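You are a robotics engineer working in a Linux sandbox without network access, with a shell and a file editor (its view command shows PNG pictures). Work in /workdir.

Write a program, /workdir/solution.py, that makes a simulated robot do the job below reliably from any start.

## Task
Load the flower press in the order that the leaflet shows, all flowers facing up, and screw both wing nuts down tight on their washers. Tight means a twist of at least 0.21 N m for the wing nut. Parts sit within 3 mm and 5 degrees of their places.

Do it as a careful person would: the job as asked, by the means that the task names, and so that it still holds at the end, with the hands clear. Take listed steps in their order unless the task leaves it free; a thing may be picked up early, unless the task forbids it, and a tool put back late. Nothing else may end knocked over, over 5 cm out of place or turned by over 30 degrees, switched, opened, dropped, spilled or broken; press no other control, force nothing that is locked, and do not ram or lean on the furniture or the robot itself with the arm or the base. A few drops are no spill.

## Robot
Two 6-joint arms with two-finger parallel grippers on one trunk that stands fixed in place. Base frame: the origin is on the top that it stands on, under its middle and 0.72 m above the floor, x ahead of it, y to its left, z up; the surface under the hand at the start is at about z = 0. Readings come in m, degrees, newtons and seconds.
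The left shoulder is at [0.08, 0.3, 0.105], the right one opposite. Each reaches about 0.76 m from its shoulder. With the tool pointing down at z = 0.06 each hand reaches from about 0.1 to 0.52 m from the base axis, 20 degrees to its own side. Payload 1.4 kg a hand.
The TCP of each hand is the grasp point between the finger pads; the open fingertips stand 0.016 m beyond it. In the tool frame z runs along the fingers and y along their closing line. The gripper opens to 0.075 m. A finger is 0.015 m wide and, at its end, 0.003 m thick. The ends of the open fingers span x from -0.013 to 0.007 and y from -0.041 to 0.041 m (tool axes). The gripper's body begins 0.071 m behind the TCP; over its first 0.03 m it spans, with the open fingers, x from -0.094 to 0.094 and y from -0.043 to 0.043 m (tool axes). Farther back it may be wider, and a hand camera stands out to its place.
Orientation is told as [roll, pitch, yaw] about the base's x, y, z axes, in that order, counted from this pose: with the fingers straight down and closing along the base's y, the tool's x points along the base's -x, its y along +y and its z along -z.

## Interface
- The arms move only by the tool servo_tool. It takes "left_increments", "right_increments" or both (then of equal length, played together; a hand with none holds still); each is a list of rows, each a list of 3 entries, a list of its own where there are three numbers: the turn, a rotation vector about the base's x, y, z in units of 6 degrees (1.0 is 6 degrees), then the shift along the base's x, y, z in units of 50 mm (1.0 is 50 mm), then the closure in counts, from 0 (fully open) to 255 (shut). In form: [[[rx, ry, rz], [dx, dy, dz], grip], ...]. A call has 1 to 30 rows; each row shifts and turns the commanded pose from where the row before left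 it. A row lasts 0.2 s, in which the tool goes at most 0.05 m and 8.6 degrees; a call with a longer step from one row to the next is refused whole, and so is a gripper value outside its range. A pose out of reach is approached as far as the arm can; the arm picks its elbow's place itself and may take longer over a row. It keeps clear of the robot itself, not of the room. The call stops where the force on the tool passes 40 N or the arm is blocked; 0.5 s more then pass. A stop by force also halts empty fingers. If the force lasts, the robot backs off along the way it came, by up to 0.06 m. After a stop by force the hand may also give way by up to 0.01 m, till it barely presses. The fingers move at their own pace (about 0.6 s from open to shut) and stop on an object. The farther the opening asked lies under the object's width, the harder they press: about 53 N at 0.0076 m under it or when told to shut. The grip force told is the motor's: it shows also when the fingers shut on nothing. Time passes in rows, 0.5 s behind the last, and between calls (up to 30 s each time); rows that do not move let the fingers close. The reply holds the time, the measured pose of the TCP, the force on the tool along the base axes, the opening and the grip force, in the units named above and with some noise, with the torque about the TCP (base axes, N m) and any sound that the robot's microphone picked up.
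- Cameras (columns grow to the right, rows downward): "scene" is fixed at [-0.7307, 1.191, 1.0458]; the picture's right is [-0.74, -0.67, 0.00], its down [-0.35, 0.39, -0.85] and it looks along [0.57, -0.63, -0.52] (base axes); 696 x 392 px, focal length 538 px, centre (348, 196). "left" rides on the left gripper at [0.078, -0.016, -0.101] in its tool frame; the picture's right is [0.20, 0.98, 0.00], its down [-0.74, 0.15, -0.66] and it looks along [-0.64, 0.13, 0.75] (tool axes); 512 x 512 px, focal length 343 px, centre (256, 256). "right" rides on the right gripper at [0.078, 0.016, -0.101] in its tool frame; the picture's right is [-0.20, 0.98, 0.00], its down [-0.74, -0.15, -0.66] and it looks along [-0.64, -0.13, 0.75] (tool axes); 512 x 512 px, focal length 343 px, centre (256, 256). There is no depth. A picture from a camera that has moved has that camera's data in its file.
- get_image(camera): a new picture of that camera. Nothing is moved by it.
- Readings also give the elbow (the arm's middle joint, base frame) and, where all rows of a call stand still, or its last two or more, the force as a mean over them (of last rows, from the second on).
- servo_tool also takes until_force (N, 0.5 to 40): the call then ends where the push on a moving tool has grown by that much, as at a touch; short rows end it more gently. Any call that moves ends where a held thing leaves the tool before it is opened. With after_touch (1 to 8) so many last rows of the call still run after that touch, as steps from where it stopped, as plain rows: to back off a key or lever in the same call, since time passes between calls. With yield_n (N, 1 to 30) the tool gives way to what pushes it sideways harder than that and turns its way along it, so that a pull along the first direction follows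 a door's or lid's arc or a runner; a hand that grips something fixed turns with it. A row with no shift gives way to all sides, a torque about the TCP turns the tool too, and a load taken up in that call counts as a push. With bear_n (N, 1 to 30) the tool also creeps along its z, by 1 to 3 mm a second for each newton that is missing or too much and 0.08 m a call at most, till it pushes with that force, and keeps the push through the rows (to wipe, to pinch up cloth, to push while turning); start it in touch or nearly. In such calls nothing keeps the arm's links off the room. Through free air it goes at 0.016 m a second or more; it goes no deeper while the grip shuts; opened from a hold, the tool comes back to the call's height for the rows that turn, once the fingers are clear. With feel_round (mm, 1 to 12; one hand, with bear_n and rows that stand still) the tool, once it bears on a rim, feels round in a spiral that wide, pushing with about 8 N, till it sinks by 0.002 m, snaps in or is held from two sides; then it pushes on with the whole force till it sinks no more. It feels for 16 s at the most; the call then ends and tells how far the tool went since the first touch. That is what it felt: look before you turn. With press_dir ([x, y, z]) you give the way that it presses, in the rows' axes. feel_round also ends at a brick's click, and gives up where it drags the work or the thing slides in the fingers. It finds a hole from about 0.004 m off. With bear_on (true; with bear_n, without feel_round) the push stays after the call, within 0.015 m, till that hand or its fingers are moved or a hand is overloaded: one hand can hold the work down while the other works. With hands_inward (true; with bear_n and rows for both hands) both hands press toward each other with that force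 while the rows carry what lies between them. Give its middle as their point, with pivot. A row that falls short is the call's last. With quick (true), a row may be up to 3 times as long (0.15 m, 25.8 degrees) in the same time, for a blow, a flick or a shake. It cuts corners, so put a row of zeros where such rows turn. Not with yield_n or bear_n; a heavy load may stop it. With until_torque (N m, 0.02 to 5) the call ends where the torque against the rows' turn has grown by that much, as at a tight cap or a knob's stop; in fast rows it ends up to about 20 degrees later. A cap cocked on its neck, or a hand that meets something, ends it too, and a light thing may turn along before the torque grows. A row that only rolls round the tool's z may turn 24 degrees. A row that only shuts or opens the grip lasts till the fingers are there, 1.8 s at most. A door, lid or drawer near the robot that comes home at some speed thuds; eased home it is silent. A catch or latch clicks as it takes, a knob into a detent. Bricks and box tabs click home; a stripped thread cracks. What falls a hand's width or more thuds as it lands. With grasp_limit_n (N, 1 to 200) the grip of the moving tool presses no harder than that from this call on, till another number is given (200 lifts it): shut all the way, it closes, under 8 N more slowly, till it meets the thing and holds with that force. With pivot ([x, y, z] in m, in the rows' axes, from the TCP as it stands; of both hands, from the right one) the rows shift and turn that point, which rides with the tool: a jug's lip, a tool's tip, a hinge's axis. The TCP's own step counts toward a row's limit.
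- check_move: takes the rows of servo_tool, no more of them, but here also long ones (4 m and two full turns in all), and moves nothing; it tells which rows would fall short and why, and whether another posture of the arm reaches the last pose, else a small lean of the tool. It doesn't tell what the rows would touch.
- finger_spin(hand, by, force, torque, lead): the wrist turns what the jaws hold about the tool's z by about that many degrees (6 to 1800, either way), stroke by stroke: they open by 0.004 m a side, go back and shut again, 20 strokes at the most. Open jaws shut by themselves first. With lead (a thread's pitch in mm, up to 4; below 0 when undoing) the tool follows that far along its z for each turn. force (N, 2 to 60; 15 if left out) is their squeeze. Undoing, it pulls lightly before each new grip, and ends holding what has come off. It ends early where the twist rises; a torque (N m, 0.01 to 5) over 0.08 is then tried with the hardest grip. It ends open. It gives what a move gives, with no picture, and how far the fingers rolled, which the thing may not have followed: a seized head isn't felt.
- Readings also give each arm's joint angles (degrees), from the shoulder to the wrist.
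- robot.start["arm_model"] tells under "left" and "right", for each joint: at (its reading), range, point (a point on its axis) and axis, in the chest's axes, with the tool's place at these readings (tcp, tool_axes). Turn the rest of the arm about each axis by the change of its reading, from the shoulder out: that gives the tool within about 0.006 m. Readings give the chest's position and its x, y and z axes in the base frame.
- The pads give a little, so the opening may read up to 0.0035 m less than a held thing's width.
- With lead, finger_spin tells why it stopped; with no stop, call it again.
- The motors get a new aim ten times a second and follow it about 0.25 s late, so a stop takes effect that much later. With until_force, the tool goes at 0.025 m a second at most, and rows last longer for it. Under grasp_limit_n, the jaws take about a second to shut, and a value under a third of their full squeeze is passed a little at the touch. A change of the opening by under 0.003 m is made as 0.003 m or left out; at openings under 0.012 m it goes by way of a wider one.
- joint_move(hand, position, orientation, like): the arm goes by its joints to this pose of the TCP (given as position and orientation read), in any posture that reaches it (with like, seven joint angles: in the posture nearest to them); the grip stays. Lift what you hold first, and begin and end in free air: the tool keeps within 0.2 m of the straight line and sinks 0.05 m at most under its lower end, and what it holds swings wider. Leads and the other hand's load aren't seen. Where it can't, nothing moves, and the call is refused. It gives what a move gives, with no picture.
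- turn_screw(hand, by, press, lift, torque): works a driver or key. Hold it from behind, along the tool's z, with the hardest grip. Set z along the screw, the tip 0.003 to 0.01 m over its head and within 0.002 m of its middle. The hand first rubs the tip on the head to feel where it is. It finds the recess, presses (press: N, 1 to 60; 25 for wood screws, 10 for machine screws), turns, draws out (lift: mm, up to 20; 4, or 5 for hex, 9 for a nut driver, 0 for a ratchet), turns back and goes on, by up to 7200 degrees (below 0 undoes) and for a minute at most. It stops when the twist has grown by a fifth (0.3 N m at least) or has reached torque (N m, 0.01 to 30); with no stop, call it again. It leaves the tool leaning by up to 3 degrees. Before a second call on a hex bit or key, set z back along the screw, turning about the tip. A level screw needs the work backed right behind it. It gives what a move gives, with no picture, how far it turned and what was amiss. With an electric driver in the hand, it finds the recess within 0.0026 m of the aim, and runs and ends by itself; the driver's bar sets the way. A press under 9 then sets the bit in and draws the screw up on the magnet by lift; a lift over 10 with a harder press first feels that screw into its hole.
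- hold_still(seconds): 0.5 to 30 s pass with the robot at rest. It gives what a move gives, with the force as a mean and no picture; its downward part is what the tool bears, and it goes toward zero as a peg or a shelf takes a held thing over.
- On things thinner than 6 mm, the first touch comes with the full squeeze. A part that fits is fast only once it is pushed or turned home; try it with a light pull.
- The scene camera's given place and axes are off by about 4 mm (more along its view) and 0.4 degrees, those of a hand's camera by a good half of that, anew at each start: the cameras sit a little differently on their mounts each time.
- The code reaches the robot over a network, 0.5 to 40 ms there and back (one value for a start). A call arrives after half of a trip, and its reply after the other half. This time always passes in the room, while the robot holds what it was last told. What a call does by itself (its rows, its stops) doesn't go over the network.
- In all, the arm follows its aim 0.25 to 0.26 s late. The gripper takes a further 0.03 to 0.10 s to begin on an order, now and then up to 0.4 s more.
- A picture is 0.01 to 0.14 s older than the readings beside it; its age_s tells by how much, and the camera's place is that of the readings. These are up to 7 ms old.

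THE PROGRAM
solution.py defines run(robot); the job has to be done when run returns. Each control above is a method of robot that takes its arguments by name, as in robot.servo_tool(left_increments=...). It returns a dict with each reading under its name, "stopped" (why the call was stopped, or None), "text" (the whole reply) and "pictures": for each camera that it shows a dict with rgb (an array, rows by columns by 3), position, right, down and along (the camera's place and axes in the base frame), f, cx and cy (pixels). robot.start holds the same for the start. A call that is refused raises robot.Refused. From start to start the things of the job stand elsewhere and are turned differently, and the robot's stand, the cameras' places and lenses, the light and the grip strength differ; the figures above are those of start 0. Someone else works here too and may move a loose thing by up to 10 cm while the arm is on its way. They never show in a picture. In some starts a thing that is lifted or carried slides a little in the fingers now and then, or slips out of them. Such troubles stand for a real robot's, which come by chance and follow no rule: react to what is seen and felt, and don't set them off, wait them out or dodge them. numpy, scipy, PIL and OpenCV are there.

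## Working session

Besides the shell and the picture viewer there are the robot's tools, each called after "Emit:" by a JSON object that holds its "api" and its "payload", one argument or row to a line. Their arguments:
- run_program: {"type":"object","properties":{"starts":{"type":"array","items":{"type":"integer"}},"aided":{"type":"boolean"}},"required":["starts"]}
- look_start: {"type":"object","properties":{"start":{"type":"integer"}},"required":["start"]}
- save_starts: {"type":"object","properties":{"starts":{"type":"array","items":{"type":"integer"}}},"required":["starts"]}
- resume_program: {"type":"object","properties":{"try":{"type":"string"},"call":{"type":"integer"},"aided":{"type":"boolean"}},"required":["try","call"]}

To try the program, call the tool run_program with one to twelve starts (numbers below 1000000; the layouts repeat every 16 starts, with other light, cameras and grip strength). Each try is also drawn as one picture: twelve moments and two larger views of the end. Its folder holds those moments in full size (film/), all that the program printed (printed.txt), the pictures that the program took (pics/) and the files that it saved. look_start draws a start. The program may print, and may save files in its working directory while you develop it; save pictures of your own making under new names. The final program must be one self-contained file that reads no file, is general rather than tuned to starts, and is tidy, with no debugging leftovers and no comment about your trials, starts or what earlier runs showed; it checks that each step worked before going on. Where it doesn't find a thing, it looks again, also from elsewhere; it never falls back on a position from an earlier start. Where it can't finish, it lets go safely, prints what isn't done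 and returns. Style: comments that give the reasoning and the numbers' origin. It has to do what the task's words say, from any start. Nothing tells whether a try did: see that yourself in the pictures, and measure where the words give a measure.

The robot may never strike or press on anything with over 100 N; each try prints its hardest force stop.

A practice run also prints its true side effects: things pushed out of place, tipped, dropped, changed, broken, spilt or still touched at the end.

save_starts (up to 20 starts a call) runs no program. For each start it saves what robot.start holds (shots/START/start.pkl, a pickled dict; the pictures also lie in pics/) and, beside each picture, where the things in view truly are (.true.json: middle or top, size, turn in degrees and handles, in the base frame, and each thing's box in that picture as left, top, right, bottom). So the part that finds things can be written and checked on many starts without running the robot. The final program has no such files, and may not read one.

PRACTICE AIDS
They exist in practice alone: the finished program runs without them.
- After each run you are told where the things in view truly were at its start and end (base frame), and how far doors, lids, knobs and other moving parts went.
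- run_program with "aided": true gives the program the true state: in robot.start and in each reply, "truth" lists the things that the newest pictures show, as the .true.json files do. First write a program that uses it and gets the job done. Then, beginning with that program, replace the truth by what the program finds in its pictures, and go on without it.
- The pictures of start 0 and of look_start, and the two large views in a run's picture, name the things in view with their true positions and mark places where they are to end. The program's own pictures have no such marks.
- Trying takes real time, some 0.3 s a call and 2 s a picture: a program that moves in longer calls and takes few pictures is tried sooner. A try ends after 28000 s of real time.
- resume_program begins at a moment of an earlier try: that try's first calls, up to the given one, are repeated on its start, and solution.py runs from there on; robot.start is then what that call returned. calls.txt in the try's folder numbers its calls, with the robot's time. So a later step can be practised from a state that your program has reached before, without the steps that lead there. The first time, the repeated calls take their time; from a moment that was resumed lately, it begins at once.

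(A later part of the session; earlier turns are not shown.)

```bash
cd /workdir/dev; cat p1_geom.py p3_shape.py
```

```text
from functools import lru_cache

import cv2
import numpy as np
from scipy.optimize import linear_sum_assignment, minimize
from scipy.spatial.transform import Rotation

# ---------------------------------------------------------------------------
# Rigid motions, as 4 x 4 matrices. Lengths are in metres, angles in degrees
# unless they are part of a twist (rotation vector in radians, then a shift).
# ---------------------------------------------------------------------------

MM = 1e-3
EX, EY, EZ = np.eye(3)
FINGERS_DOWN = np.diag([-1.0, 1.0, -1.0])   # the tool's axes at orientation [0, 0, 0]


def frame(rot=np.eye(3), pos=(0, 0, 0)):
    out = np.eye(4)
    out[:3, :3], out[:3, 3] = rot, pos
    return out


def shift(*vec):
    return frame(pos=np.hstack(vec))


def inverse(pose):
    return frame(pose[:3, :3].T, -pose[:3, :3].T @ pose[:3, 3])


def carry(pose, points):
    return np.asarray(points, float) @ pose[:3, :3].T + pose[:3, 3]


def unit(vec):
    vec = np.asarray(vec, float)
    return vec / np.maximum(np.linalg.norm(vec, axis=-1, keepdims=True), 1e-12)


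def rotation(vec):
    return cv2.Rodrigues(np.asarray(vec, float))[0]


def rotation_vector(rot):
    return Rotation.from_matrix(rot).as_rotvec()


def twisted(twist, pivot=(0, 0, 0)):
    """The motion that turns by twist[:3] about pivot and shifts by twist[3:]."""
    rot = rotation(twist[:3])
    return frame(rot, pivot - rot @ pivot + twist[3:])


def turn(axis, degrees, pivot=(0, 0, 0)):
    return twisted(np.r_[unit(axis) * np.radians(degrees), 0, 0, 0], np.asarray(pivot, float))


def twist_between(start, goal):
    """The twist about the origin of start that takes it to goal."""
    return np.r_[rotation_vector(goal[:3, :3] @ start[:3, :3].T), goal[:3, 3] - start[:3, 3]]


def apart(a, b):
    """How far two poses are apart; a turn counts by the way that it makes at 0.1 m."""
    return np.linalg.norm(twist_between(a, b) * [0.1, 0.1, 0.1, 1, 1, 1])


def between(start, goal, share):
    return twisted(twist_between(start, goal) * share, start[:3, 3]) @ start


def angle_between(a, b):
    return np.degrees(np.arccos(np.clip(unit(a) @ unit(b), -1, 1)))


def heading(vec):
    return np.degrees(np.arctan2(vec[1], vec[0]))


def wrap(angle, period=360.0):
    return (angle + period / 2) % period - period / 2


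def tool_pose(pos, yaw, pitch=0.0):
    """Fingers down at pos. A positive pitch swings the wrist over to the camera's side."""
    rot = turn(EZ, yaw)[:3, :3] @ turn(EY, -pitch)[:3, :3] @ FINGERS_DOWN
    return frame(rot, pos)


def tool_yaw(pose):
    return heading(pose[:3, 1]) - 90.0


def cross_matrix(vec):
    return np.array([[0, -vec[2], vec[1]], [vec[2], 0, -vec[0]], [-vec[1], vec[0], 0]])


def twist_moved(arm):
    """Re-expresses a twist about a point for a point that lies by arm from it."""
    out = np.eye(6)
    out[3:, :3] = -cross_matrix(arm)
    return out


# ---------------------------------------------------------------------------
# Shapes, and fitting their outlines to the edges in pictures
# ---------------------------------------------------------------------------

def ring(radius, z, x=0.0, count=24):
    angles = np.linspace(0, 2 * np.pi, count, endpoint=False)
    return np.c_[x + radius * np.cos(angles), radius * np.sin(angles), np.full(count, z)]


class Shape:
    """A thing in its own frame: convex pieces, given by their corners; the rims of its holes; and faces
    whose borders show as edges, each with the number of its piece. Rims and faces run anticlockwise
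    when seen from the side on which they show."""

    def __init__(self, pieces, rims=(), faces=(), plain=False):
        self.pieces, self.details = list(pieces), [(None, rim) for rim in rims] + list(faces)
        self.plain = plain           # whether its colour stays the same from the edge inward

    def hulls(self, view, pose):
        """Each piece's silhouette, as a loop of its corners."""
        loops = []
        for piece in self.pieces:
            points = carry(pose, piece)
            order = cv2.convexHull(view.project(points).astype(np.float32), returnPoints=False)
            loops.append(points[order[:, 0]])
        return loops

    def mask(self, view, pose):
        out = np.zeros(view.rgb.shape[:2], np.uint8)
        for loop in self.hulls(view, pose):
            cv2.fillConvexPoly(out, np.clip(view.project(loop), -4000, 4000).round().astype(np.int32), 1)
        return out > 0

    def outline(self, view, pose, spacing=3.0):
        """Points on the visible outline, their pixels, and the normals there, away from the thing."""
        loops, owners = self.hulls(view, pose), list(range(len(self.pieces)))
        for owner, loop in self.details:
            loop = carry(pose, loop)
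            if angle_between(np.cross(loop[1] - loop[0], loop[2] - loop[1]), view.eye - loop[0]) < 78:
                loops.append(loop)
                owners.append(owner)
        corners = [view.project(loop) for loop in loops]
        sides = [np.roll(loop, -1, 0) - loop for loop in corners]
        outward = [unit(side[:, ::-1] * [1, -1]) for side in sides]
        found = []
        for k, (loop, owner) in enumerate(zip(loops, owners)):
            ends = np.r_[0, np.cumsum(np.minimum(np.linalg.norm(sides[k], axis=1), 900))]
            gap = spacing / 2.5 if owner is None else spacing
            stations = np.arange(gap / 2, ends[-1], gap)
            side = np.searchsorted(ends, stations) - 1
            share = ((stations - ends[side]) / (ends[side + 1] - ends[side]))[:, None]
            points = loop[side] * (1 - share) + loop[(side + 1) % len(loop)] * share
            pixels = view.project(points)
            keep = np.ones(len(points), bool)
            for other in range(len(self.pieces)):
                if owner not in (None, other):
                    keep &= (pixels @ outward[other].T - (corners[other] * outward[other]).sum(1)).max(1) > 0.5
            found.append(np.c_[points, pixels, outward[k][side]][keep])
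        found = np.vstack(found)
        return found[:, :3], found[:, 3:5], found[:, 5:]


def nearest_edges(view, pixels, normals, reach, plain):
    """Along each normal, the offset to the likeliest edge within reach pixels, and its weight."""
    steps = np.arange(-reach - 3, reach + 1.6, 0.5)
    line = pixels[:, None] + steps[:, None] * normals[:, None]
    beside = normals[:, None, ::-1] * [0.8, -0.8]
    profile = sum(sample(view.rgb, line + k * beside) for k in (-1, 0, 1)) / 3
    slope = np.nan_to_num(np.linalg.norm(profile[:, 5:-1] - profile[:, 3:-3], axis=2))
    steps, before, peak, after = steps[5:-3], slope[:, :-2], slope[:, 1:-1], slope[:, 2:]
    strength = peak / (peak + 20) * ((peak >= before) & (peak > after) & (peak > 5))
    if plain:
        deep = np.log(sample(view.smooth, pixels - (reach + 4) * normals) + 20)
        strength = strength * np.nan_to_num(
            1 / (1 + (np.linalg.norm(np.log(profile[:, 1:-7] + 20) - deep[:, None], axis=2) / 0.3) ** 2))
    row, best = np.arange(len(pixels)), (strength * np.exp(-0.5 * (steps / reach) ** 2)).argmax(1)
    before, peak, after = before[row, best], peak[row, best], after[row, best]
    offsets = steps[best] + 0.25 * (after - before) / np.maximum(2 * peak - before - after, 1e-3)
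    # The pictures' gamma makes the brighter side of an edge look wider, by up to 0.4 px.
    inner, outer = (np.nan_to_num(profile[row, best + k].sum(1)) + 30 for k in (2, 8))
    return offsets - 0.6 * (inner - outer) / (inner + outer), strength[row, best]


class Fit:
    """A shape's pose fitted to its outline in some pictures, starting from a guess. The guess
    counts as a measurement too: spread tells how good it is (degrees about axes, then metres along them)."""

    def __init__(self, shape, guess, views, spread, reaches=(6, 4, 2.5, 1.5), ignore=None, axes=np.eye(3)):
        axes = np.kron(np.eye(2), axes)
        sigma = np.maximum(np.r_[np.radians(spread[:3]), spread[3:]], 1e-6)
        prior = axes @ np.diag(sigma ** -2.0) @ axes.T
        pose = guess
        for reach in reaches:
            jac, offsets, weights = np.zeros((0, 6)), np.zeros(0), np.zeros(0)
            for view in views:
                points, pixels, normals = shape.outline(view, pose)
                keep = view.shows(pixels) if ignore is None else ~ignore(points, pixels, view)
                found = nearest_edges(view, pixels[keep], normals[keep], reach, shape.plain)
                jac = np.vstack([jac, view.pixel_jacobian(points[keep], normals[keep], pose[:3, 3])])
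                offsets, weights = np.r_[offsets, found[0]], np.r_[weights, found[1]]
            step = np.zeros(6)
            for scale in (2.0, 1.0, 0.7, 0.6):
                trust = weights * tukey(offsets - jac @ step, scale * reach)
                self.information = jac.T @ (jac * trust[:, None])
                step = np.linalg.solve(self.information + prior,
                                       jac.T @ (trust * offsets) + prior @ twist_between(pose, guess))
            pose = twisted(step, pose[:3, 3]) @ pose
        self.pose, self.count = pose, len(offsets)
        # The share of the outline that lies on an edge: about 0.15 by chance, 0.5 to 0.8 when right.
        self.support = (weights * tukey(offsets - jac @ step, 1.5)).sum() / max(self.count, 1)


def best_fit(shape, guesses, views, spread, reaches, enough=1.0, **options):
    """The best of the fits from several guesses; the first one with enough support will do."""
    best = None
    for guess in guesses:
        fit = Fit(shape, guess, views, spread, reaches, **options)
        best = fit if best is None or fit.support > best.support else best
        if best.support > enough:
            break
    return best


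def rounded_outline(half_width, radius, z, inset=0.0):
    arc = np.array([[np.cos(a), np.sin(a)] for a in np.radians([0, 30, 60, 90])]) * (radius - inset)
    corner = arc + [HALF_LENGTH - radius, half_width - radius]
    return np.array([[sx * x, sy * y, z] for sx in (-1, 1) for sy in (-1, 1) for x, y in corner])


# The flat parts: origin in the middle of the top face, x along them. A pad's or a blotter's top
# face stands out from its darker sides. The lid's does not, so its whole silhouette is used.
SHEET = Shape([np.array([[x, y, 0] for x in (-HALF_LENGTH, HALF_LENGTH) for y in (-0.027, 0.027)])],
              [ring(HOLE_RADIUS, 0, x) for x in (-HOLE_SPAN, HOLE_SPAN)], plain=True)
BOARD = Shape([np.vstack([rounded_outline(0.028, 4 * MM, z * MM, inset * MM)
                          for z, inset in ((0, 0.8), (-0.8, 0), (-9.2, 0), (-10, 0.8))])],
              [ring(HOLE_RADIUS, -0.8 * MM, x) for x in (-HOLE_SPAN, HOLE_SPAN)])


# A finger in cross sections, in mm in the tool's frame: z, its back edge's x, its front edge's x,
# its inner face (from the half opening) and its outer face. Measured with the other hand's camera.
FINGER = np.array([[16, -3.7, 5.5, 0, 2.3], [14.5, -5.7, 7.5, 0, 2.4], [5, -14.1, 7.5, 0, 4.1],
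                   [-20, -36, 7.5, 0.5, 12], [-35, -52, 7.5, 1.5, 21], [-43, -65, 7.5, 2, 27],
                   [-50, -94, 7.5, 2, 27], [-62, -94, 7.5, 2, 27]]) * MM
TIP, TIP_MIDDLE = FINGER[0, 0], FINGER[0, 1:3].mean()   # z and x of the fingertips' ends


def finger_shape(opening, cuts=None):
    """Both fingers, each as a stack of convex slices between the given cross sections."""
    cuts = cuts or [(k, k + 1) for k in range(len(FINGER) - 1)]
    return Shape([np.array([[x, side * (opening / 2 + y), z] for z, *section in FINGER[first:last + 1]
                            for x in section[:2] for y in section[2:]])
                  for side in (-1, 1) for first, last in cuts])


@lru_cache
def hand_points(*openings):
    """Points all over the fingers, at each of these openings, and on the gripper's body and camera."""
    depths = np.r_[FINGER[:, 0], np.arange(0.012, -0.06, -0.004)]
    sections = np.array([np.interp(-depths, -FINGER[:, 0], FINGER[:, k]) for k in range(5)]).T
    fingers = [[x, side * (opening / 2 + y), z] for z, back, front, *faces in sections
               for x in np.linspace(back, front, 2 + int((front - back) / 0.008))
               for y in faces for side in (-1, 1) for opening in openings]
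    body = [[x, y, z] for z, front in ((-0.071, 0.094), (-0.104, 0.110))
            for x in np.linspace(-0.094, front, 26) for y in np.linspace(-0.043, 0.043, 12)]
    return np.array(fingers + body)


def block(x, y, half_x, half_y, top):
    return np.array([[x + sx * half_x, y + sy * half_y, top] for sx in (-1, 1) for sy in (-1, 1)])


class Relief:
    """A map of the heights of some convex things, for planning where the hand fits."""
    CELL, SIZE = MM, 1500

    def __init__(self, things):
        self.heights = np.zeros((self.SIZE, self.SIZE), np.float32)
        for points in sorted(things, key=lambda points: points[:, 2].max()):
            cv2.fillConvexPoly(self.heights, cv2.convexHull(self.cells(points)), float(points[:, 2].max()))
        self.widened = cv2.dilate(self.heights, np.ones((5, 5), np.uint8))

    def cells(self, points):
        return np.clip(np.round(points[..., :2] / self.CELL) + self.SIZE // 2, 0, self.SIZE - 1).astype(np.int32)

    def under(self, points):
        cells = self.cells(points)
        return self.heights[cells[..., 1], cells[..., 0]].astype(float)

    def met(self, view, pixel, above):
        """Where the ray through a pixel first comes within above of a level surface."""
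        spots = view.on_plane(np.tile(pixel, (150, 1)), np.linspace(BOLT_TOP, 0, 150)[:, None] + above)
        lower = spots[:, 2] - above - self.under(spots)
        floor = self.under(spots[np.argmax((lower < 0.01 * MM) & (lower > -2 * MM))])
        return view.on_plane(pixel, floor + above)

    def clearance(self, tool, hand):
        """How far the hand could sink. It keeps 2 mm from things sideways, and above them from 0.3 mm
        at the fingertips to 5 mm at the body."""
        points = carry(tool, hand)
        cells = self.cells(points)
        margins = 0.3 * MM + 0.06 * np.maximum(TIP - 5 * MM - hand[:, 2], 0)
        return (points[:, 2] - margins - self.widened[cells[:, 1], cells[:, 0]]).min()


# The wing nut: origin in the middle of its seating face, z along its bore, x along its wings.
WING = np.array([[5.6, 1.8], [8.4, 1.7], [14.4, 6.8], [16.3, 12.1], [15.3, 15.7], [12.1, 16.8], [8.8, 14.9],
                 [5.4, 8.8]]) * MM
WING_TIP, HUB_RADIUS, HUB_HEIGHT = WING[3], 7 * MM, 8 * MM
WING_FACES = [(piece, np.array([[side * x, y * 1.3 * MM, z] for x, z in WING])[::-side * y])
              for piece, side in ((1, -1), (2, 1)) for y in (-1, 1)]
NUT = Shape([np.vstack([ring(HUB_RADIUS, 0), ring(5.4 * MM, HUB_HEIGHT)])]
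            + [np.vstack([face for owner, face in WING_FACES if owner == piece]) for piece in (1, 2)],
            [ring(3 * MM, 0)[::-1], ring(3 * MM, HUB_HEIGHT)], WING_FACES)
WASHER_THICKNESS = 1.6 * MM
WASHER = Shape([ring(9.05 * MM, 0, count=32)], [ring(3.45 * MM, 0)])   # its top face
BOLT_TOP, BASE_TOP = 0.059, 0.018


def bolts_shape(foot, sides=(-1, 1)):
    """The bolts from the height foot up, in the press's frame (x along it, z = 0 on the table)."""
    cuts = ((2.9 * MM, foot), (2.9 * MM, BOLT_TOP - 1.5 * MM), (2.0 * MM, BOLT_TOP))
    return Shape([np.vstack([ring(*cut, side * HOLE_SPAN) for cut in cuts]) for side in sides],
                 [ring(2.05 * MM, BOLT_TOP, side * HOLE_SPAN) for side in sides])
```

```bash
cd /workdir/dev; cat p2_view.py p3r_read.py; cat e18.py e19.py
```

```text
# ---------------------------------------------------------------------------
# The kit. Everything is worked out in the mat's frame: origin on the table under
# the middle of the mat, x across it (away from the robot), y along it, z up.
# The sizes are those of the parts, measured against the mat's printed grid.
# ---------------------------------------------------------------------------

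MAT_HALF = np.array([0.120, 0.420])
MAT_TOP = 0.006
GRID = 0.020
RAIL_TOP = 0.015                 # the flat parts wait on low rails, clear of the mat
RAIL_ROWS = (0.145, 0.227, 0.309, 0.391, -0.145, -0.227, -0.309, -0.390)
PEDESTALS = ((-0.085, -0.025), (-0.085, -0.075))   # and the washers on short posts
PEDESTAL_TOP = 0.016
HALF_LENGTH = 0.100              # of the base, the lid, the pads and the blotters
HOLE_SPAN = 0.083                # their holes and the bolts lie this far from the middle
HOLE_RADIUS = 0.0038


# ---------------------------------------------------------------------------
# Pictures
# ---------------------------------------------------------------------------

def sample(image, pixels):
    """Bilinear values at any array of pixel places; NaN outside the picture."""
    flat = np.clip(pixels.reshape(-1, 2), -1e4, 1e4).astype(np.float32)
    count = len(flat)
    flat = np.vstack([flat, np.zeros((1024 - count % 1024, 2), np.float32)]).reshape(-1, 1024, 2)
    out = cv2.remap(image, flat[..., 0], flat[..., 1], cv2.INTER_LINEAR,
                    borderMode=cv2.BORDER_CONSTANT, borderValue=(np.nan,) * 4)
    return out.reshape(-1, *image.shape[2:])[:count].reshape(*pixels.shape[:-1], *image.shape[2:])


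def grown(mask, size):
    """A mask grown by size pixels, or shrunk if size is negative."""
    kernel = cv2.getStructuringElement(cv2.MORPH_ELLIPSE, (2 * abs(size) + 1,) * 2)
    return (cv2.dilate if size > 0 else cv2.erode)(mask.astype(np.uint8), kernel) > 0


def tukey(residual, scale):
    return np.clip(1 - (residual / scale) ** 2, 0, 1) ** 2


class View:
    """A picture and the pose of its camera (axes: right, down, along)."""

    def __init__(self, picture):
        self.rgb = np.asarray(picture["rgb"], np.float32)
        self.f = picture["f"]
        self.centre = np.array([picture["cx"], picture["cy"]]) - 0.5   # pixel middles are whole numbers
        u, _, vt = np.linalg.svd(np.array([picture["right"], picture["down"], picture["along"]]).T)
        self.told = frame(u @ vt, picture["position"])
        self.pose = self.told
        self.tool = None             # the pose of the hand that carries the camera
        self.surprise = None         # from the expected pose to the one measured on the grid, if it was
        self.smooth = cv2.GaussianBlur(self.rgb, (0, 0), 0.8)
        red, green, blue = np.moveaxis(self.smooth + 8, 2, 0)
        # Ratios of the colour channels don't depend on how bright the light is. The mat has from
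        # 0.05 (glare, in a warm light) to 0.8 of this one, white about 0, wood and card less.
        self.blueness = np.log((green + blue) / 2 / red)
        self.bluish = (self.blueness > -0.02) & (blue > green) & (blue > 45) & (red < 235)
        self.clear = np.zeros(self.rgb.shape[:2], bool)   # the pixels that the hand does not hide
        self.clear[3:-3, 3:-3] = True

    def shows(self, pixels):
        cols, rows = np.moveaxis(np.clip(pixels.round(), 0, np.array(self.clear.shape[::-1]) - 1).astype(int), -1, 0)
        return self.clear[rows, cols]

    @property
    def eye(self):
        return self.pose[:3, 3]

    def project(self, points, pose=None):
        pose = self.pose if pose is None else pose
        local = (np.asarray(points, float) - pose[:3, 3]) @ pose[:3, :3]
        return local[..., :2] / np.maximum(local[..., 2:], 1e-3) * self.f + self.centre

    def rays(self, pixels, pose=None):
        pose = self.pose if pose is None else pose
        flat = (np.asarray(pixels, float) - self.centre) / self.f
        return np.concatenate([flat, np.ones(flat.shape[:-1] + (1,))], -1) @ pose[:3, :3].T

    def on_plane(self, pixels, height, pose=None):
        pose = self.pose if pose is None else pose
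        rays = self.rays(pixels, pose)
        return pose[:3, 3] + rays * ((height - pose[2, 3]) / np.minimum(rays[..., 2:], -1e-3))

    def pixel_jacobian(self, points, normals, pivot, pose=None):
        """How far the points' images go along normals for a twist of the points about pivot."""
        pose = self.pose if pose is None else pose
        local = (points - pose[:3, 3]) @ pose[:3, :3]
        slope = np.c_[normals, -(normals * local[:, :2]).sum(1) / local[:, 2]] * (self.f / local[:, 2:])
        slope = slope @ pose[:3, :3].T
        return np.c_[np.cross(points - pivot, slope), slope]

    def line_normals(self, points, tangents, pose=None):
        pixels = self.project(points, pose)
        along = unit(self.project(points + tangents * MM, pose) - pixels)
        return pixels, np.c_[along[:, 1], -along[:, 0]]


def bare_mat(spots):
    """Whether the blue of the mat shows at these places while the kit is laid out."""
    x, y = np.abs(spots[..., 0]), spots[..., 1]
    press = (x < 0.033) & (np.abs(y) < 0.104)   # with its cradle
    parts = (x < HALF_LENGTH) & (np.abs(y[..., None] - RAIL_ROWS).min(-1) < 0.027)
    return (x < MAT_HALF[0]) & (np.abs(y) < MAT_HALF[1]) & ~press & ~parts


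class GridLines:
    """The thin light lines of the mat's grid in one picture. They give the camera's true pose
    to about 0.1 mm, where the motors' readings are off by up to 20 mm and 6 degrees."""

    def __init__(self, view):
        self.view = view
        self.palest = None           # the mat's least blueness, once its lines have been fitted
        level = cv2.GaussianBlur(np.log(view.rgb @ np.float32([0.6, 0.4, 0]) + 15), (0, 0), 1.3)
        gx, gy = cv2.Sobel(level, -1, 1, 0) / 8, cv2.Sobel(level, -1, 0, 1) / 8
        xx, yy, xy = (cv2.Sobel(level, -1, *order) / 4 for order in ((2, 0), (0, 2), (1, 1)))
        spread = np.hypot((xx - yy) / 2, xy)
        across, along = (xx + yy) / 2 - spread, (xx + yy) / 2 + spread   # principal curvatures
        angle = 0.5 * np.arctan2(2 * xy, xx - yy) + np.pi / 2
        nx, ny = np.cos(angle), np.sin(angle)
        step = -(gx * nx + gy * ny) / np.minimum(across, -1e-9)          # to the line's crest
        inside = grown(grown(view.bluish, 1), -4) & view.clear
        grain = np.median(np.abs(along[inside])) + 1e-6 if inside.any() else 1.0
        crest = (inside & (np.abs(step * nx) < 0.55) & (np.abs(step * ny) < 0.55)
                 & (-across > 3 * grain) & (np.abs(along) < -0.5 * across))
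        rows, cols = np.nonzero(crest)
        normals = np.c_[nx[crest], ny[crest]]
        pixels = np.c_[cols, rows] + step[crest, None] * normals
        # Sharpened edges have bright fringes that would pass for lines, but their two sides differ.
        one, other = (np.log(sample(view.smooth, pixels + side * normals) + 15) for side in (-5, 5))
        line = np.abs(one - other).max(1) < 0.12
        self.pixels, self.tangents = pixels[line], normals[line] @ [[0, 1], [-1, 0]]
        self.weights = np.minimum(-across[crest] / grain / 8, 1)[line]

    def sorted_by_axis(self, pose):
        """The crest pixels that run along the grid, and which coordinate is constant on each."""
        spots = self.view.on_plane(self.pixels, MAT_TOP, pose)
        runs = np.abs(unit(self.view.on_plane(self.pixels + self.tangents, MAT_TOP, pose) - spots))
        axis = (runs[:, 0] > runs[:, 1]).astype(int)
        keep = (runs[:, :2].min(1) < 0.33) & (np.linalg.norm(spots - pose[:3, 3], axis=1) < 0.55)
        return self.pixels[keep], axis[keep], self.weights[keep]

    def search(self, pose):
        """Like fit, from a rough pose: first finds the tilt, turn and height at which the lines
        repeat every 20 mm."""
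        pixels, axis, weights = self.sorted_by_axis(pose)
        if len(pixels) < 200:
            return None
        some = np.linspace(0, len(pixels) - 1, 700).astype(int)
        rays, axis, weights = self.view.rays(pixels[some], pose), axis[some], weights[some]
        weights = np.stack([weights * (axis == 0), weights * (axis == 1)], 1).astype(np.complex64)
        # Steps of 1.75 degrees and 2 % keep the lines within a third of a square over the picture.
        heights = (pose[2, 3] - MAT_TOP) * np.exp(np.arange(-0.14, 0.141, 0.02))
        steps = np.radians(np.arange(-8.75, 8.8, 1.75))
        best = (0.0,)
        for vec in np.stack(np.meshgrid(steps, steps, steps), -1).reshape(-1, 3):
            turned = rays @ rotation(vec).T
            slope = np.where(axis, turned[:, 1], turned[:, 0]) / -turned[:, 2]
            phase = (2 * np.pi / GRID * np.outer(heights, slope)).astype(np.float32)
            sums = (np.cos(phase) + 1j * np.sin(phase)) @ weights
            k = np.abs(sums).sum(1).argmax()
            if np.abs(sums[k]).sum() > best[0]:
                best = (np.abs(sums[k]).sum(), vec, heights[k], -np.angle(sums[k]) / (2 * np.pi) * GRID)
        _, vec, height, place = best
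        place = place + np.round((pose[:2, 3] - place) / GRID) * GRID
        return self.fit(frame(rotation(vec) @ pose[:3, :3], [*place, height + MAT_TOP]))

    def fit(self, pose):
        """Refines a pose that is good to a third of a square. Returns it with its information
        matrix (for a twist about the camera), or None if the lines don't bear it out."""
        pixels, axis, weights = self.sorted_by_axis(pose)
        if len(pixels) < 150:
            return None
        index, tangents = np.arange(len(axis)), np.eye(3)[1 - axis]
        damping = np.diag([np.radians(2) ** -2] * 3 + [0.01 ** -2] * 3)
        for scale in (8, 6, 4, 2.5, 1.5, 1.2, 1.0, 1.0):
            spots = self.view.on_plane(pixels, MAT_TOP, pose)
            spots[index, axis] = np.round(spots[index, axis] / GRID) * GRID
            expected, normals = self.view.line_normals(spots, tangents, pose)
            miss = ((pixels - expected) * normals).sum(1)
            trust = weights * tukey(miss, scale) * (np.abs(spots[:, :2]) < MAT_HALF - 0.005).all(1)
            jac = -self.view.pixel_jacobian(spots, normals, pose[:3, 3], pose)
            normal = jac.T @ (jac * trust[:, None])
            pose = twisted(np.linalg.solve(normal + damping, jac.T @ (trust * miss)), pose[:3, 3]) @ pose
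        # Chance alone puts about a sixth of the weight within a pixel of a line; a true fit 0.7.
        if trust.sum() < 0.45 * weights.sum() or min(trust[axis == 0].sum(), trust[axis == 1].sum()) < 25:
            return None
        self.palest = np.percentile(sample(self.view.blueness, pixels[trust > 0.3]), 5)
        return pose, normal   # as if each pixel were good to 1 px: neighbours' errors go together

    def right_square(self, pose):
        """The grid repeats, so it leaves whole squares open. The mat's outline, the press and the rows
        of parts settle that. Returns None unless one choice leads the rest by 150 sampled pixels."""
        view = self.view
        pixels = np.stack(np.meshgrid(np.arange(2, 512, 4), np.arange(2, 512, 4)), -1).reshape(-1, 2)
        pixels = pixels[view.shows(pixels) & (view.smooth[pixels[:, 1], pixels[:, 0]].max(1) > 25)]
        votes = np.clip((view.blueness[pixels[:, 1], pixels[:, 0]] - (0.7 * self.palest - 0.04)) / 0.05, -1, 1)
        spots = view.on_plane(pixels, 0.012, pose)[:, :2]   # between the mat's height and the parts'
        steps = np.arange(-4, 5) * GRID
        scores = sorted((votes[bare_mat(spots + [dx, dy])].sum(), dx, dy) for dx in steps for dy in steps)
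        return self.fit(shift(*scores[-1][1:], 0) @ pose) if scores[-1][0] - scores[-2][0] > 150 else None


def find_mat(scene):
    """The mat's pose in the base frame, to a centimetre or two, from the fixed camera: where the
    pattern of dark blue between light parts fits best, seen from above. None if it fits nowhere."""
    cell = 0.004
    xs, ys = np.arange(-0.15, 0.75, cell), np.arange(-1.0, 1.0, cell)
    ground = np.stack(np.broadcast_arrays(xs[:, None], ys[None, :], 0.012), -1)
    rgb = np.log(np.nan_to_num(sample(scene.smooth, scene.project(ground)), nan=100) + 15)
    darkness = cv2.GaussianBlur(rgb[..., 0], (0, 0), 0.05 / cell) - rgb[..., 0]
    votes = np.clip(darkness, -0.4, 0.4) + np.clip(rgb[..., 2] - rgb[..., 0], -0.1, 0.4)
    reach = int(np.hypot(*MAT_HALF) / cell) + 8
    grid = np.stack(np.meshgrid(*[np.arange(-reach, reach + 1) * cell] * 2, indexing="ij"), -1)
    best = (-np.inf,)
    for yaw in np.arange(-30, 30.1, 1.0):
        spots = grid @ turn(EZ, yaw)[:2, :2]
        blue, near = bare_mat(spots), (np.abs(spots) < MAT_HALF + 0.025).all(-1)
        pattern = blue / blue.sum() - (near & ~blue) / (near & ~blue).sum()
        score = cv2.filter2D(votes, -1, pattern.astype(np.float32), borderType=cv2.BORDER_CONSTANT)
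        i, j = np.unravel_index(score.argmax(), score.shape)
        best = max(best, (score[i, j], yaw, xs[i], ys[j]))
    return shift(best[2], best[3], 0) @ turn(EZ, best[1]) if best[0] > 0.15 else None


# ---------------------------------------------------------------------------
# Reading the leaflet
# ---------------------------------------------------------------------------

# The share of red, green and blue that each blotter's flowers take out of the light, on the page
# and on their paper. Unlike the colours themselves, this holds in any light.
BLOTTERS = {"pink": unit([0.22, 0.71, 0.67]), "yellow": unit([0.13, 0.23, 0.96]), "purple": unit([0.46, 0.77, 0.44])}


def panel_points(depths, across=(-24, -12, 0, 12, 24)):
    """Points in each of the first ten panels (five to a row, 78.5 by 84 mm), in mm from the middle
    of the panel's top edge and slanting as the drawings do. The page's y is to its left, z up it."""
    return np.array([[[0, 78.5 * (2 - panel % 5) - right, -84 * (panel // 5) - depth - 0.15 * right]
                      for depth in depths for right in across] for panel in range(10)]) * MM


def read_leaflet(view):
    """The layers that panels 2 to 9 add, or None if the ten panels don't all show. The leaflet leans
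    back on the raised table behind the mat; its pose is the one that puts its drawings on ink."""
    dimmest = view.smooth.min(2) + 5
    paper = cv2.morphologyEx(dimmest, cv2.MORPH_CLOSE, np.ones((45, 45), np.uint8))
    ink = cv2.GaussianBlur(np.minimum((1 - dimmest / paper) / 0.25, 1), (0, 0), 1.0)
    drawn = panel_points((40, 47, 56))
    blank = np.hstack([panel_points((26, 74), (-12, 0, 12, 24)), panel_points((42, 54), (-39, 39))])

    def page(x, y, z, yaw, lean):
        return shift(x, y, z) @ turn(EZ, yaw) @ turn(EY, lean)

    def contrast(points):
        values = np.nan_to_num(sample(ink, view.project(points)), nan=0.5)
        return values[..., :drawn.shape[1]].mean(-1) - values[..., drawn.shape[1]:].mean(-1)

    pattern = np.hstack([drawn, blank])
    places = np.stack(np.meshgrid(np.arange(0.23, 0.34, 0.01), np.arange(-0.24, 0.24, 0.008),
                                  np.arange(0.355, 0.39, 0.007)), -1).reshape(-1, 3)
    best = (-1.0,)
    for yaw in range(-12, 13, 4):
        scores = contrast(places[:, None, None] + carry(page(0, 0, 0, yaw, 30), pattern)).mean(1)
        best = max(best, (scores.max(), *places[scores.argmax()], yaw, 30))
    steps = np.array([5 * MM, 5 * MM, 5 * MM, 2, 2])
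    found = minimize(lambda change: -contrast(carry(page(*best[1:] + change * steps), pattern)).mean(),
                     np.zeros(5), method="Nelder-Mead", options={"initial_simplex": np.eye(6)[:, :5]})
    pose = page(*best[1:] + found.x * steps)
    debug('leaflet', np.array(best[1:] + found.x * steps) * [1e3, 1e3, 1e3, 1, 1], contrast(carry(pose, pattern)))
    floating = panel_points((38, 40, 42))
    if not view.shows(view.project(carry(pose, floating[:9]))).all() or contrast(carry(pose, pattern))[:9].min() < 0.4:
        return None
    # The new layer floats on top in each drawing. The paper beside it tells the light's colour.
    layer, white = (np.median(sample(view.smooth, view.project(carry(pose, points))), axis=1)
                    for points in (floating, panel_points((24, 26))))
    absorbed = np.log(white / layer)[1:8]
    # The pads are the four darkest. The three blotters are told apart by their tints.
    pale = np.argsort(np.linalg.norm(absorbed, axis=1))[:len(BLOTTERS)]
    likeness = unit(absorbed[pale]) @ np.array(list(BLOTTERS.values())).T
    names = {pale[row]: list(BLOTTERS)[col] for row, col in zip(*linear_sum_assignment(-likeness))}
    debug(absorbed.astype(float).round(2).tolist(), likeness.max(1))
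    return [names.get(k, "pad") for k in range(len(absorbed))] + ["lid"]
def run(robot):
    robot=Spy(robot)
    mat=np.eye(4)
    L,R=Arm(robot,'left',mat),Arm(robot,'right',mat)
    def code(a,T):
        up=shift(0,0,.095-T[2,3])@T
        over=shift(max(up[0,3],.2),up[1,3],.1)@frame(T[:3,:3])
        aims=[a.aim,over,up,T]
        t=robot.check_move(**{a.hand+'_increments':[a.row(*p) for p in zip(aims,aims[1:])]})['text']
        if 'fall short' not in t: return '.'
        last='3' in t.split('(')[0]
        c='B' if 'body' in t else 'J' if 'joint' in t else 'X'
        return c if last else c.lower()
    def table(a,p,away):
        # rows: lean toward heading `away`; columns: yaw
        print(a.hand,p,'away',away); print('      ',' '.join('%4d'%y for y in range(-180,180,30)))
        for lean in (0,15,30,45):
            row=[]
            for yaw in range(-180,180,30):
                T=shift(p)@turn(turn(EZ,away)[:3,1],lean)@tool_pose((0,0,0),yaw)
                T=T@shift(0,0,-.016)
                row.append(code(a,T))
            print('%5d '%lean,' '.join('%4s'%c for c in row))
    L.swing(45)
    table(R,(.115,.218,.001),-85)
    table(R,(.115,.218,.001),-56)
    table(R,(.07,-.048,.001),-35)
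    table(R,(.08,.009,.001),6)
    L.swing(0); R.swing(45)
    table(L,(.115,.218,.001),-56)
    table(L,(.08,.009,.001),6)
    table(L,(.072,.054,.001),37)
def run(robot):
    robot=Spy(robot)
    job=Job(robot); job.survey()
    L,R=job.arms
    job.use(L); L.rise(); L.swing(0)
    L.move(tool_pose((0.0,0.14,0.10),0,0)); L.look()
    R.swing(0)
    out=[]
    for yaw in (0,-90):
        L.move(tool_pose((0.0,0.14,0.10),yaw,0)); L.look()
        R.move(tool_pose((-0.06,-0.10,0.16),90,42))
        v=R.look(); out.append(L.pose)
    # the mast and the left foot
    L.move(tool_pose((0.0,0.14,0.10),0,0)); L.swing(45)
    R.move(tool_pose((-0.03,-0.10,0.16),135,25)); R.look()
    pickle.dump(out,open('poses.pkl','wb'))
    for a in job.arms: print(a.hand,show(a.faults[FOOT]),np.degrees(a.faults[OFFSET]),sp(inverse(a.to_mat)))
```

```bash
cd /workdir/dev; cat p5s_find.py
```

```text
# ---------------------------------------------------------------------------
# Finding the parts anywhere in a picture
# ---------------------------------------------------------------------------

class TopView:
    """What a picture shows of a level plane, seen from straight above. Rows go along x."""

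    def __init__(self, view, height, cell, reach=0.36):
        self.cell = cell
        middle = view.on_plane([256, 170], height)[:2]
        middle = view.eye[:2] + (middle - view.eye[:2]) / max(1, np.linalg.norm(middle - view.eye[:2]) / 0.15)
        steps = np.arange(-reach, reach, cell)
        self.spots = np.stack(np.broadcast_arrays(middle[0] + steps[:, None], middle[1] + steps, height), -1)
        pixels = view.project(self.spots)
        self.seen = view.shows(pixels) & (np.linalg.norm(self.spots - view.eye, axis=-1) < 0.42)
        rows, cols = (np.flatnonzero(self.seen.any(axis)) for axis in (1, 0))
        box = np.s_[rows.min(initial=len(steps) - 2):rows.max(initial=1) + 1,
                    cols.min(initial=len(steps) - 2):cols.max(initial=1) + 1]
        self.spots, self.seen = self.spots[box], self.seen[box]
        self.level = np.log(np.nan_to_num(sample(view.smooth, pixels[box])) + 20)
        self.slopes = np.stack([cv2.Sobel(self.level, -1, *order) / 8 for order in ((0, 1), (1, 0))], -1)

    def edges(self, normal):
        """From 0 to 1: how clearly there is an edge across this direction."""
        across = np.linalg.norm(self.slopes @ normal, axis=-1)
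        along = np.linalg.norm(self.slopes @ [-normal[1], normal[0]], axis=-1)
        excess = np.maximum(across - 2 * along, 0)
        return (excess / (excess + 0.06) * grown(self.seen, -1)).astype(np.float32)

    def mean(self, values, points):
        """For each cell, the mean of values at these offsets from it; less where few of them are seen."""
        cells = np.round(np.asarray(points)[:, :2] / self.cell).astype(int)
        size = np.abs(cells).max()
        kernel = np.zeros((2 * size + 1,) * 2, np.float32)
        np.add.at(kernel, tuple((cells + size).T), 1)
        total, count = (cv2.filter2D(layer.astype(np.float32), -1, kernel, borderType=cv2.BORDER_CONSTANT)
                        for layer in (values, self.seen))
        return np.maximum(total, 0) / (count + 0.2 * len(cells))

    def peaks(self, score, least, apart):
        """The cells of the best scores, best first."""
        top = cv2.dilate(score, np.ones((2 * int(apart / self.cell) + 1,) * 2, np.uint8))
        return sorted(zip(*np.nonzero((score >= top) & (score > least))), key=lambda cell: -score[cell])


# The print on the blotters and the lid, in cells of 2 mm: three bunches, each of a large blossom and two small ones.
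PRINTED = np.stack(np.broadcast_arrays(np.arange(-68, 69, 2)[:, None], np.arange(-22, 23, 2), 0), -1) * MM
BLOSSOMS = np.any([np.linalg.norm(PRINTED / MM - [bunch + x, y, 0], axis=-1) < radius for bunch in (-44.5, 0, 44.5)
                   for x, y, radius in ((0, 11.5, 8.3), (-12.7, 0, 6), (12.7, 0, 6))], 0)


def print_on(view, pose):
    """Which strip lies at pose, or None if none clearly does, and its pose with the blossoms toward +y.
    Only fine detail is judged, so the light's colour and the hand's soft shadows drop out."""
    pixels = view.project(carry(pose, PRINTED))
    shown = view.shows(pixels)
    if shown.mean() < 0.25:
        return None, pose

    def detail(layers, cells):
        weight, *totals = (cv2.GaussianBlur(np.float32(layer * shown), (0, 0), cells, borderType=cv2.BORDER_CONSTANT)
                           for layer in (1, *layers))
        return (layers - np.array(totals) / (weight + 1e-6))[:, shown]

    levels = np.moveaxis(np.log(np.nan_to_num(sample(view.smooth, pixels)) + 5), 2, 0)
    seen = detail(levels, 3)
    likeness = unit(detail(np.array([BLOSSOMS, BLOSSOMS[::-1, ::-1]]), 3)) @ -seen.T / np.linalg.norm(seen)
    way = np.linalg.norm(likeness, axis=1).argmax()
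    if np.linalg.norm(likeness[way]) > 0.28:   # this correlation stays under 0.2 on a pad, and is 0.4 to 0.8 on a print
        name = max(BLOTTERS, key=lambda name: BLOTTERS[name] @ likeness[way])
        return "lid" if likeness[way].sum() < 0 else name, pose @ turn(EZ, 180 * way)
    # A pad is smooth: it has up to 0.047 of this, the grain of the base 0.08, a print that is out of place 0.1.
    return "pad" if np.percentile(np.linalg.norm(detail(levels, 1.5), axis=0), 90) < 0.063 else None, pose


def levels_on(view, pose, points):
    """The logarithms of the colours at those points of a part that are in view."""
    pixels = view.project(carry(pose, points))
    return np.log(sample(view.smooth, pixels[view.shows(pixels)]) + 20)


def holes_show(view, pose):
    """Whether a strip's holes are in view where they belong. Its long edges alone would fit anywhere along it."""
    holes = [[levels_on(view, pose, ring(radius * MM, 0, x, count)) for radius, count in ((1.5, 6), (7, 12))]
             for x in (-HOLE_SPAN, HOLE_SPAN)]
    return min(((np.median(around, 0) - np.median(inside, 0)).max() for inside, around in holes
                if len(inside) + len(around) > 15), default=0) > 0.25


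def even_margin(view, pose):
    """Whether a strip has one tint all along its edges, as it does unless something covers it."""
    margin = levels_on(view, pose, [[x, y, 0] for x in np.arange(-0.095, 0.096, 0.01) for y in (-0.024, 0.024)])
    tints = margin - margin.mean(1, keepdims=True)
    return len(margin) > 14 and np.percentile(np.linalg.norm(tints - np.median(tints, 0), axis=1), 80) < 0.22


def is_strip(name, view, fit):
    """Whether a fit is of the strip of this name. A hard shadow may mar a pad's face; then its outline must be good."""
    seen = print_on(view, fit.pose)[0]
    return holes_show(view, fit.pose) and (seen == name or seen is None and name == "pad" and fit.support > 0.55)


def find_strips(view, relief, height):
    """The strips in a picture: rectangles of their size with at least one end in view."""
    top = TopView(view, height, 2 * MM)
    sides = [[[x, y, 0] for x in np.arange(-0.095, 0.096, 0.005)] for y in (-0.0275, 0.0275)]
    ends = [[x, y, 0] for x in (-0.1, 0.1) for y in np.arange(-0.024, 0.025, 0.003)]
    widen = np.ones((3, 3), np.uint8)   # the strip may lie 10 mm above or below the plane
    score, yaws = np.zeros(top.seen.shape, np.float32), np.zeros(top.seen.shape)
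    for yaw in range(-90, 90, 3):
        way = turn(EZ, yaw)
        along, across = (cv2.dilate(top.edges(way[:2, axis]), widen) for axis in (0, 1))
        joint = np.cbrt(np.prod([top.mean(edges, carry(way, points))
                                 for points, edges in ((sides[0], across), (sides[1], across), (ends, along))], 0))
        yaws[joint > score], score = yaw, np.maximum(score, joint)
    found = []
    for cell in top.peaks(score, 0.4, 0.02)[:8]:
        guess = shift(top.spots[cell]) @ turn(EZ, yaws[cell])
        if any(strip.is_at(guess) for strip in found):
            continue
        rough = Fit(SHEET, guess, [view], (3, 3, 3, 4 * MM, 4 * MM, 8 * MM), (10, 8, 6, 4, 2.5, 1.5))
        name, pose = print_on(view, rough.pose)
        if name:
            strip = Strip(name)
            # From afar its height shows poorly: most likely it lies level on what is under it.
            fit = Fit(strip.shape, pose, [view], strip.spread, strip.reaches)
            level = strip.resting(shift(pose[:3, 3]) @ turn(EZ, heading(pose[:3, 0])), relief)
            level[:3, 3] = view.on_plane(view.project(pose[:3, 3]), level[2, 3])
            level = Fit(strip.shape, level, [view], (0.2, 0.2, 3, 4 * MM, 4 * MM, 0.2 * MM), strip.reaches)
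            fit = level if level.support > fit.support - 0.08 else fit
            afloat = fit.pose[2, 3] - strip.resting(fit.pose, relief)[2, 3] > 0.012
            if fit.support > 0.45 and not afloat and holes_show(view, fit.pose) and even_margin(view, fit.pose):
                found.append(strip.seen(fit, view))
    return found


def find_washers(view, relief, height):
    """The washers in a picture: round edges of their size, with a grey face and a hole in the middle."""
    top = TopView(view, height, MM, 0.3)
    edges = {angle: cv2.dilate(top.edges(turn(EZ, angle)[:2, 0]), np.ones((2, 2), np.uint8))
             for angle in range(0, 180, 15)}
    # Lying lower or higher than the plane, it looks smaller or larger in it.
    score = np.max([np.mean([top.mean(edge, carry(turn(EZ, angle), [[radius, 0, 0], [-radius, 0, 0]]))
                             for angle, edge in edges.items()], 0) for radius in (8 * MM, 9 * MM, 10.5 * MM)], 0)
    found = []
    for cell in top.peaks(score, 0.3, 0.01)[:8]:
        washer, pixel = Washer(), view.project(top.spots[cell])
        guess = shift(relief.met(view, pixel, washer.thickness))
        fit = Fit(washer.shape, guess, [view], washer.spread, washer.reaches)
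        pixels = view.project(carry(fit.pose, ring(6.2 * MM, 0)))
        face = np.median(np.log(sample(view.smooth, pixels) + 20), 0)
        if fit.support > 0.5 and view.shows(pixels).all() and np.ptp(face) < 0.3:
            found.append(washer.seen(fit, view))
    return found


class Brass(TopView):
    """Where a picture shows brass, from 0 to 1. The nuts are the only small things that are yellower than
    what surrounds them. The lid's white blossoms are first painted over, or its wood would count as yellow."""

    def __init__(self, view, height):
        super().__init__(view, height, MM, 0.3)
        _, green, blue = np.moveaxis(self.level, 2, 0)
        disc = cv2.getStructuringElement(cv2.MORPH_ELLIPSE, (23, 23))
        yellow = np.float32(green - 1.25 * blue)
        ground = cv2.morphologyEx(np.where(self.seen, yellow, -9), cv2.MORPH_CLOSE, disc)
        ground = cv2.morphologyEx(np.where(self.seen, ground, 9), cv2.MORPH_OPEN, disc)
        self.amount = np.clip((yellow - ground - 0.15) / 0.2, 0, 1) * self.seen * (green - blue > 0.15)
        self.view, self.height = view, height

    def around(self, spot):
        """The 71 by 71 cells about a spot."""
        row, col = (spot[:2] - self.spots[0, 0, :2]) / self.cell
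        return cv2.getRectSubPix(self.amount, (71, 71), (col, row))

    def silhouette(self, pose, spot, size):
        """The cells about a spot that a nut at this pose would cover."""
        out = np.zeros((size, size), np.float32)
        for loop in NUT.hulls(self.view, pose):
            cells = (self.view.on_plane(self.view.project(loop), self.height) - spot)[:, 1::-1] / self.cell
            cv2.fillConvexPoly(out, np.round(cells + size // 2).astype(np.int32), 1)
        return out

    def share(self, pose):
        """How much of a nut's silhouette is brass."""
        spot = self.view.on_plane(self.view.project(carry(pose, HUB_HEIGHT * EZ)), self.height)
        return np.average(self.around(spot), weights=self.silhouette(pose, spot, 71) + 1e-9)


def find_nuts(view, relief, height, views=None, around=None):
    """The wing nuts in a picture, or those around one spot, each fitted to all of views."""
    brass = Brass(view, height)
    score = cv2.GaussianBlur(brass.amount, (0, 0), 7)
    if around is not None:
        score *= np.linalg.norm(brass.spots - around, axis=-1) < 0.025
    found = []
    for cell in brass.peaks(score, 0.18, 0.012)[:6]:
        nut, spot = Nut(), brass.spots[cell]
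        middle, near, matches = relief.met(view, view.project(spot), 7 * MM), brass.around(spot), []
        for tilt in (0,) + Nut.TILTS:
            for yaw in range(0, 360 if tilt else 180, 15):
                pose = nut.resting(shift(middle) @ turn(EZ, yaw) @ turn(EX, tilt) @ shift(0, 0, -HUB_HEIGHT), relief)
                shadow = brass.silhouette(pose, spot, 49)
                overlap = 2 * cv2.matchTemplate(near, shadow, cv2.TM_CCORR) / (shadow.sum() + near.sum())
                step = np.array(np.unravel_index(overlap.argmax(), overlap.shape)) - len(overlap) // 2
                scale = (view.eye[2] - middle[2]) / (view.eye[2] - height)
                matches.append((overlap.max(), shift(step * MM * scale, 0) @ pose))
        matches.sort(key=lambda match: -match[0])
        if matches[0][0] > (0.5 if around is None else 0.3):
            fit = best_fit(NUT, [pose for _, pose in matches[:8 if around is None else 20]], views or [view],
                           nut.ROUGH, nut.reaches)
            # Where edges are many, a wrong fit can have up to 0.47 of support, but at most half of it is brass.
            share, distance = brass.share(fit.pose), np.linalg.norm(fit.pose[:3, 3] - view.eye)
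            if fit.support > (0.36 if around is None else 0.3) and share > 0.4 and distance < 0.38:
                nut.sure = fit.support * share > 0.27
                found.append(nut.seen(fit, view))
    return found
```

```bash
cd /workdir/runs; ls | tail -14; for r in 041_start164 041_start168 041_start174; do echo == $r; grep -n -B3 -A1 "RECOVER" $r/debug.txt | cut -c1-200; done | head -70
```

```text
041_start162
041_start163
041_start164
041_start165
041_start168
041_start171
041_start172
041_start173
041_start174
041_start175
042_start175
043_start162
044_start175
045_start162
== 041_start164
148-[66 #273] down lid [  -1.45   -0.83    0.14    0.41 -390.2    24.19] 0.59 [0.42 0.24 0.14 0.07 0.01 0.14] [ 0.2  -0.03 -0.02  0.61 -0.17 -0.64] [ 3.6 -0.7  0.3]
149-[66 #274] closed 0.0555 24.9 [-2.5 -1.3 -0.3]
150-[67 #275] gripped [0.   0.35 0.17 0.04 0.43 0.25] 0.61 [  -0.11 -165.42   -0.15  -15.55   -0.27   10.23]
151:[67 #278] RECOVER the lid has slipped out of the right hand
152-[68 #282] placed lid [ 0.   -0.   -0.22 -0.53  0.69 -0.03] 0.33 pad [0.54 0.71]
--
157-[72 #296] down lid [  -1.47   -0.65    3.73   -2.06 -259.99   23.95] 0.62 [-0.13  0.2   0.    0.03 -0.    0.14] [ 0.13  0.35 -0.2   0.02 -0.3  -0.53] [-0.3 -1.1  2.5]
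158-[72 #297] closed 0.0555 24.4 [-4.7 -2.   4.8]
159-[73 #298] gripped [ 0.68  0.65 -0.17 -0.53  0.08  0.91] 0.71 [  -0.14 -165.51    1.05  -16.28   -0.04    8.11]
160:[73 #300] RECOVER the lid has slipped out of the right hand
161-[74 #304] placed lid [ 0.   -0.03 -0.17 -0.54  0.78  0.02] 0.33 pad [0.53 0.71]
--
166-[78 #319] down lid [  12.75   -0.56    2.33    1.4  -259.3    22.43] 0.74 [ 2.26  1.09 -0.13 -1.27 -0.05  2.09] [ 0.29  0.12 -0.26 -0.58  0.49  0.3 ] [-1.3 -2.   1. ]
167-[78 #321] closed 0.0556 24.4 [-1.6 -1.7  5.4]
168-[79 #322] gripped [ 0.06  0.32 -0.74 -0.08 -0.66  0.73] 0.65 [   1.23 -166.73    0.51  -16.23   -0.5    12.4 ]
169:[79 #326] RECOVER the lid has slipped out of the right hand
170-[80 #330] placed lid [ 0.01 -0.   -0.14 -0.54  0.82 -0.  ] 0.35 pad [0.57 0.38]
--
293-[147 #688] hover wing nut [ 101.72  -67.16  -41.9  -127.93   96.22    8.95] 0.54 [-0.26 -0.55 -0.79 -0.35  0.05 -0.  ] [ 0.01 -0.08 -0.5  -1.13  0.87 -0.17] [ 2.2 -2.6  2.3]
294-[148 #692] down wing nut [ 102.02  -67.27  -40.72 -127.92   96.35    8.95] 0.6 [-0.4  -0.75  0.48  0.01  0.14 -0.  ] [-0.08  0.27  0.31  0.02 -0.1  -0.03] [ 2.4 -3.5 -0.5]
295-[148 #695] closed 0.0076 31.2 [ 0.4 -0.2  0.6]
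296:[148 #698] RECOVER the wing nut has slipped out of the left hand
297-[149 #701] on bolt 53.6 102 [0.19] expected False 0.0 [ 0.02 -0.  ]
== 041_start168
173-[84 #329] down lid [  -0.98   -1.09    0.03    0.67 -390.25   23.91] 0.55 [ 0.4  -0.03  0.02  0.1   0.03  0.16] [ 0.33  0.3  -0.4   0.13 -0.11  0.15] [ 0.8 -2.1  2.5]
174-[84 #330] closed 0.0556 21.6 [-0.5 -1.   1.1]
175-[85 #331] gripped [-0.02 -0.04  0.11  0.15 -0.37  0.23] 0.58 [  -0.82 -166.33    0.2   -17.04   -0.26    9.54]
176:[85 #333] RECOVER the lid has slipped out of the right hand
177-[86 #336] placed lid [ 0.   -0.01  0.42 -0.69  1.17 -0.03] 0.17 pad [0.53 0.56]
== 041_start174
123-[53 #222] down pad [  0.18  -0.04   0.05  -0.34 309.15  19.17] 0.75 [ 0.03  0.13  0.01  0.03 -0.08 -0.08] [ 0.22 -0.27 -0.13  0.84  0.62  0.5 ] [4.4 1.4 0.2]
124-[53 #223] closed 0.0535 6.5 [0.1 0.3 0.8]
125-[54 #224] gripped [-0.03  0.11 -0.06  0.08  0.2  -0.05] 0.75 [  -0.22 -164.6    -0.41  -16.12    0.11   14.48]
126:[54 #226] RECOVER the pad has slipped out of the left hand
127-[55 #228] placed pad [ 0.01 -0.01 -0.25 -0.56 -0.48 -0.09] 0.4 yellow [0.68 0.73]
--
132-[58 #237] down pad [ -0.06  -0.14  -0.02   6.33 312.07  19.04] 0.74 [-0.23 -0.01 -0.14  0.16  0.17 -0.27] [-0.27 -0.03 -0.56  0.61  0.5  -0.43] [-0.2 -1.   2.8]
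133-[58 #238] closed 0.0535 9.5 [-4.3 -2.  -1.1]
134-[59 #239] gripped [-0.11 -0.03 -0.2   0.21  0.16 -0.16] 0.75 [  -0.71 -165.02    0.41  -16.31    0.12   12.88]
135:[59 #241] RECOVER the pad has slipped out of the left hand
136-[60 #243] placed pad [ 0.01 -0.02 -0.25 -0.57 -0.46 -0.08] 0.42 yellow [0.7  0.73]
```

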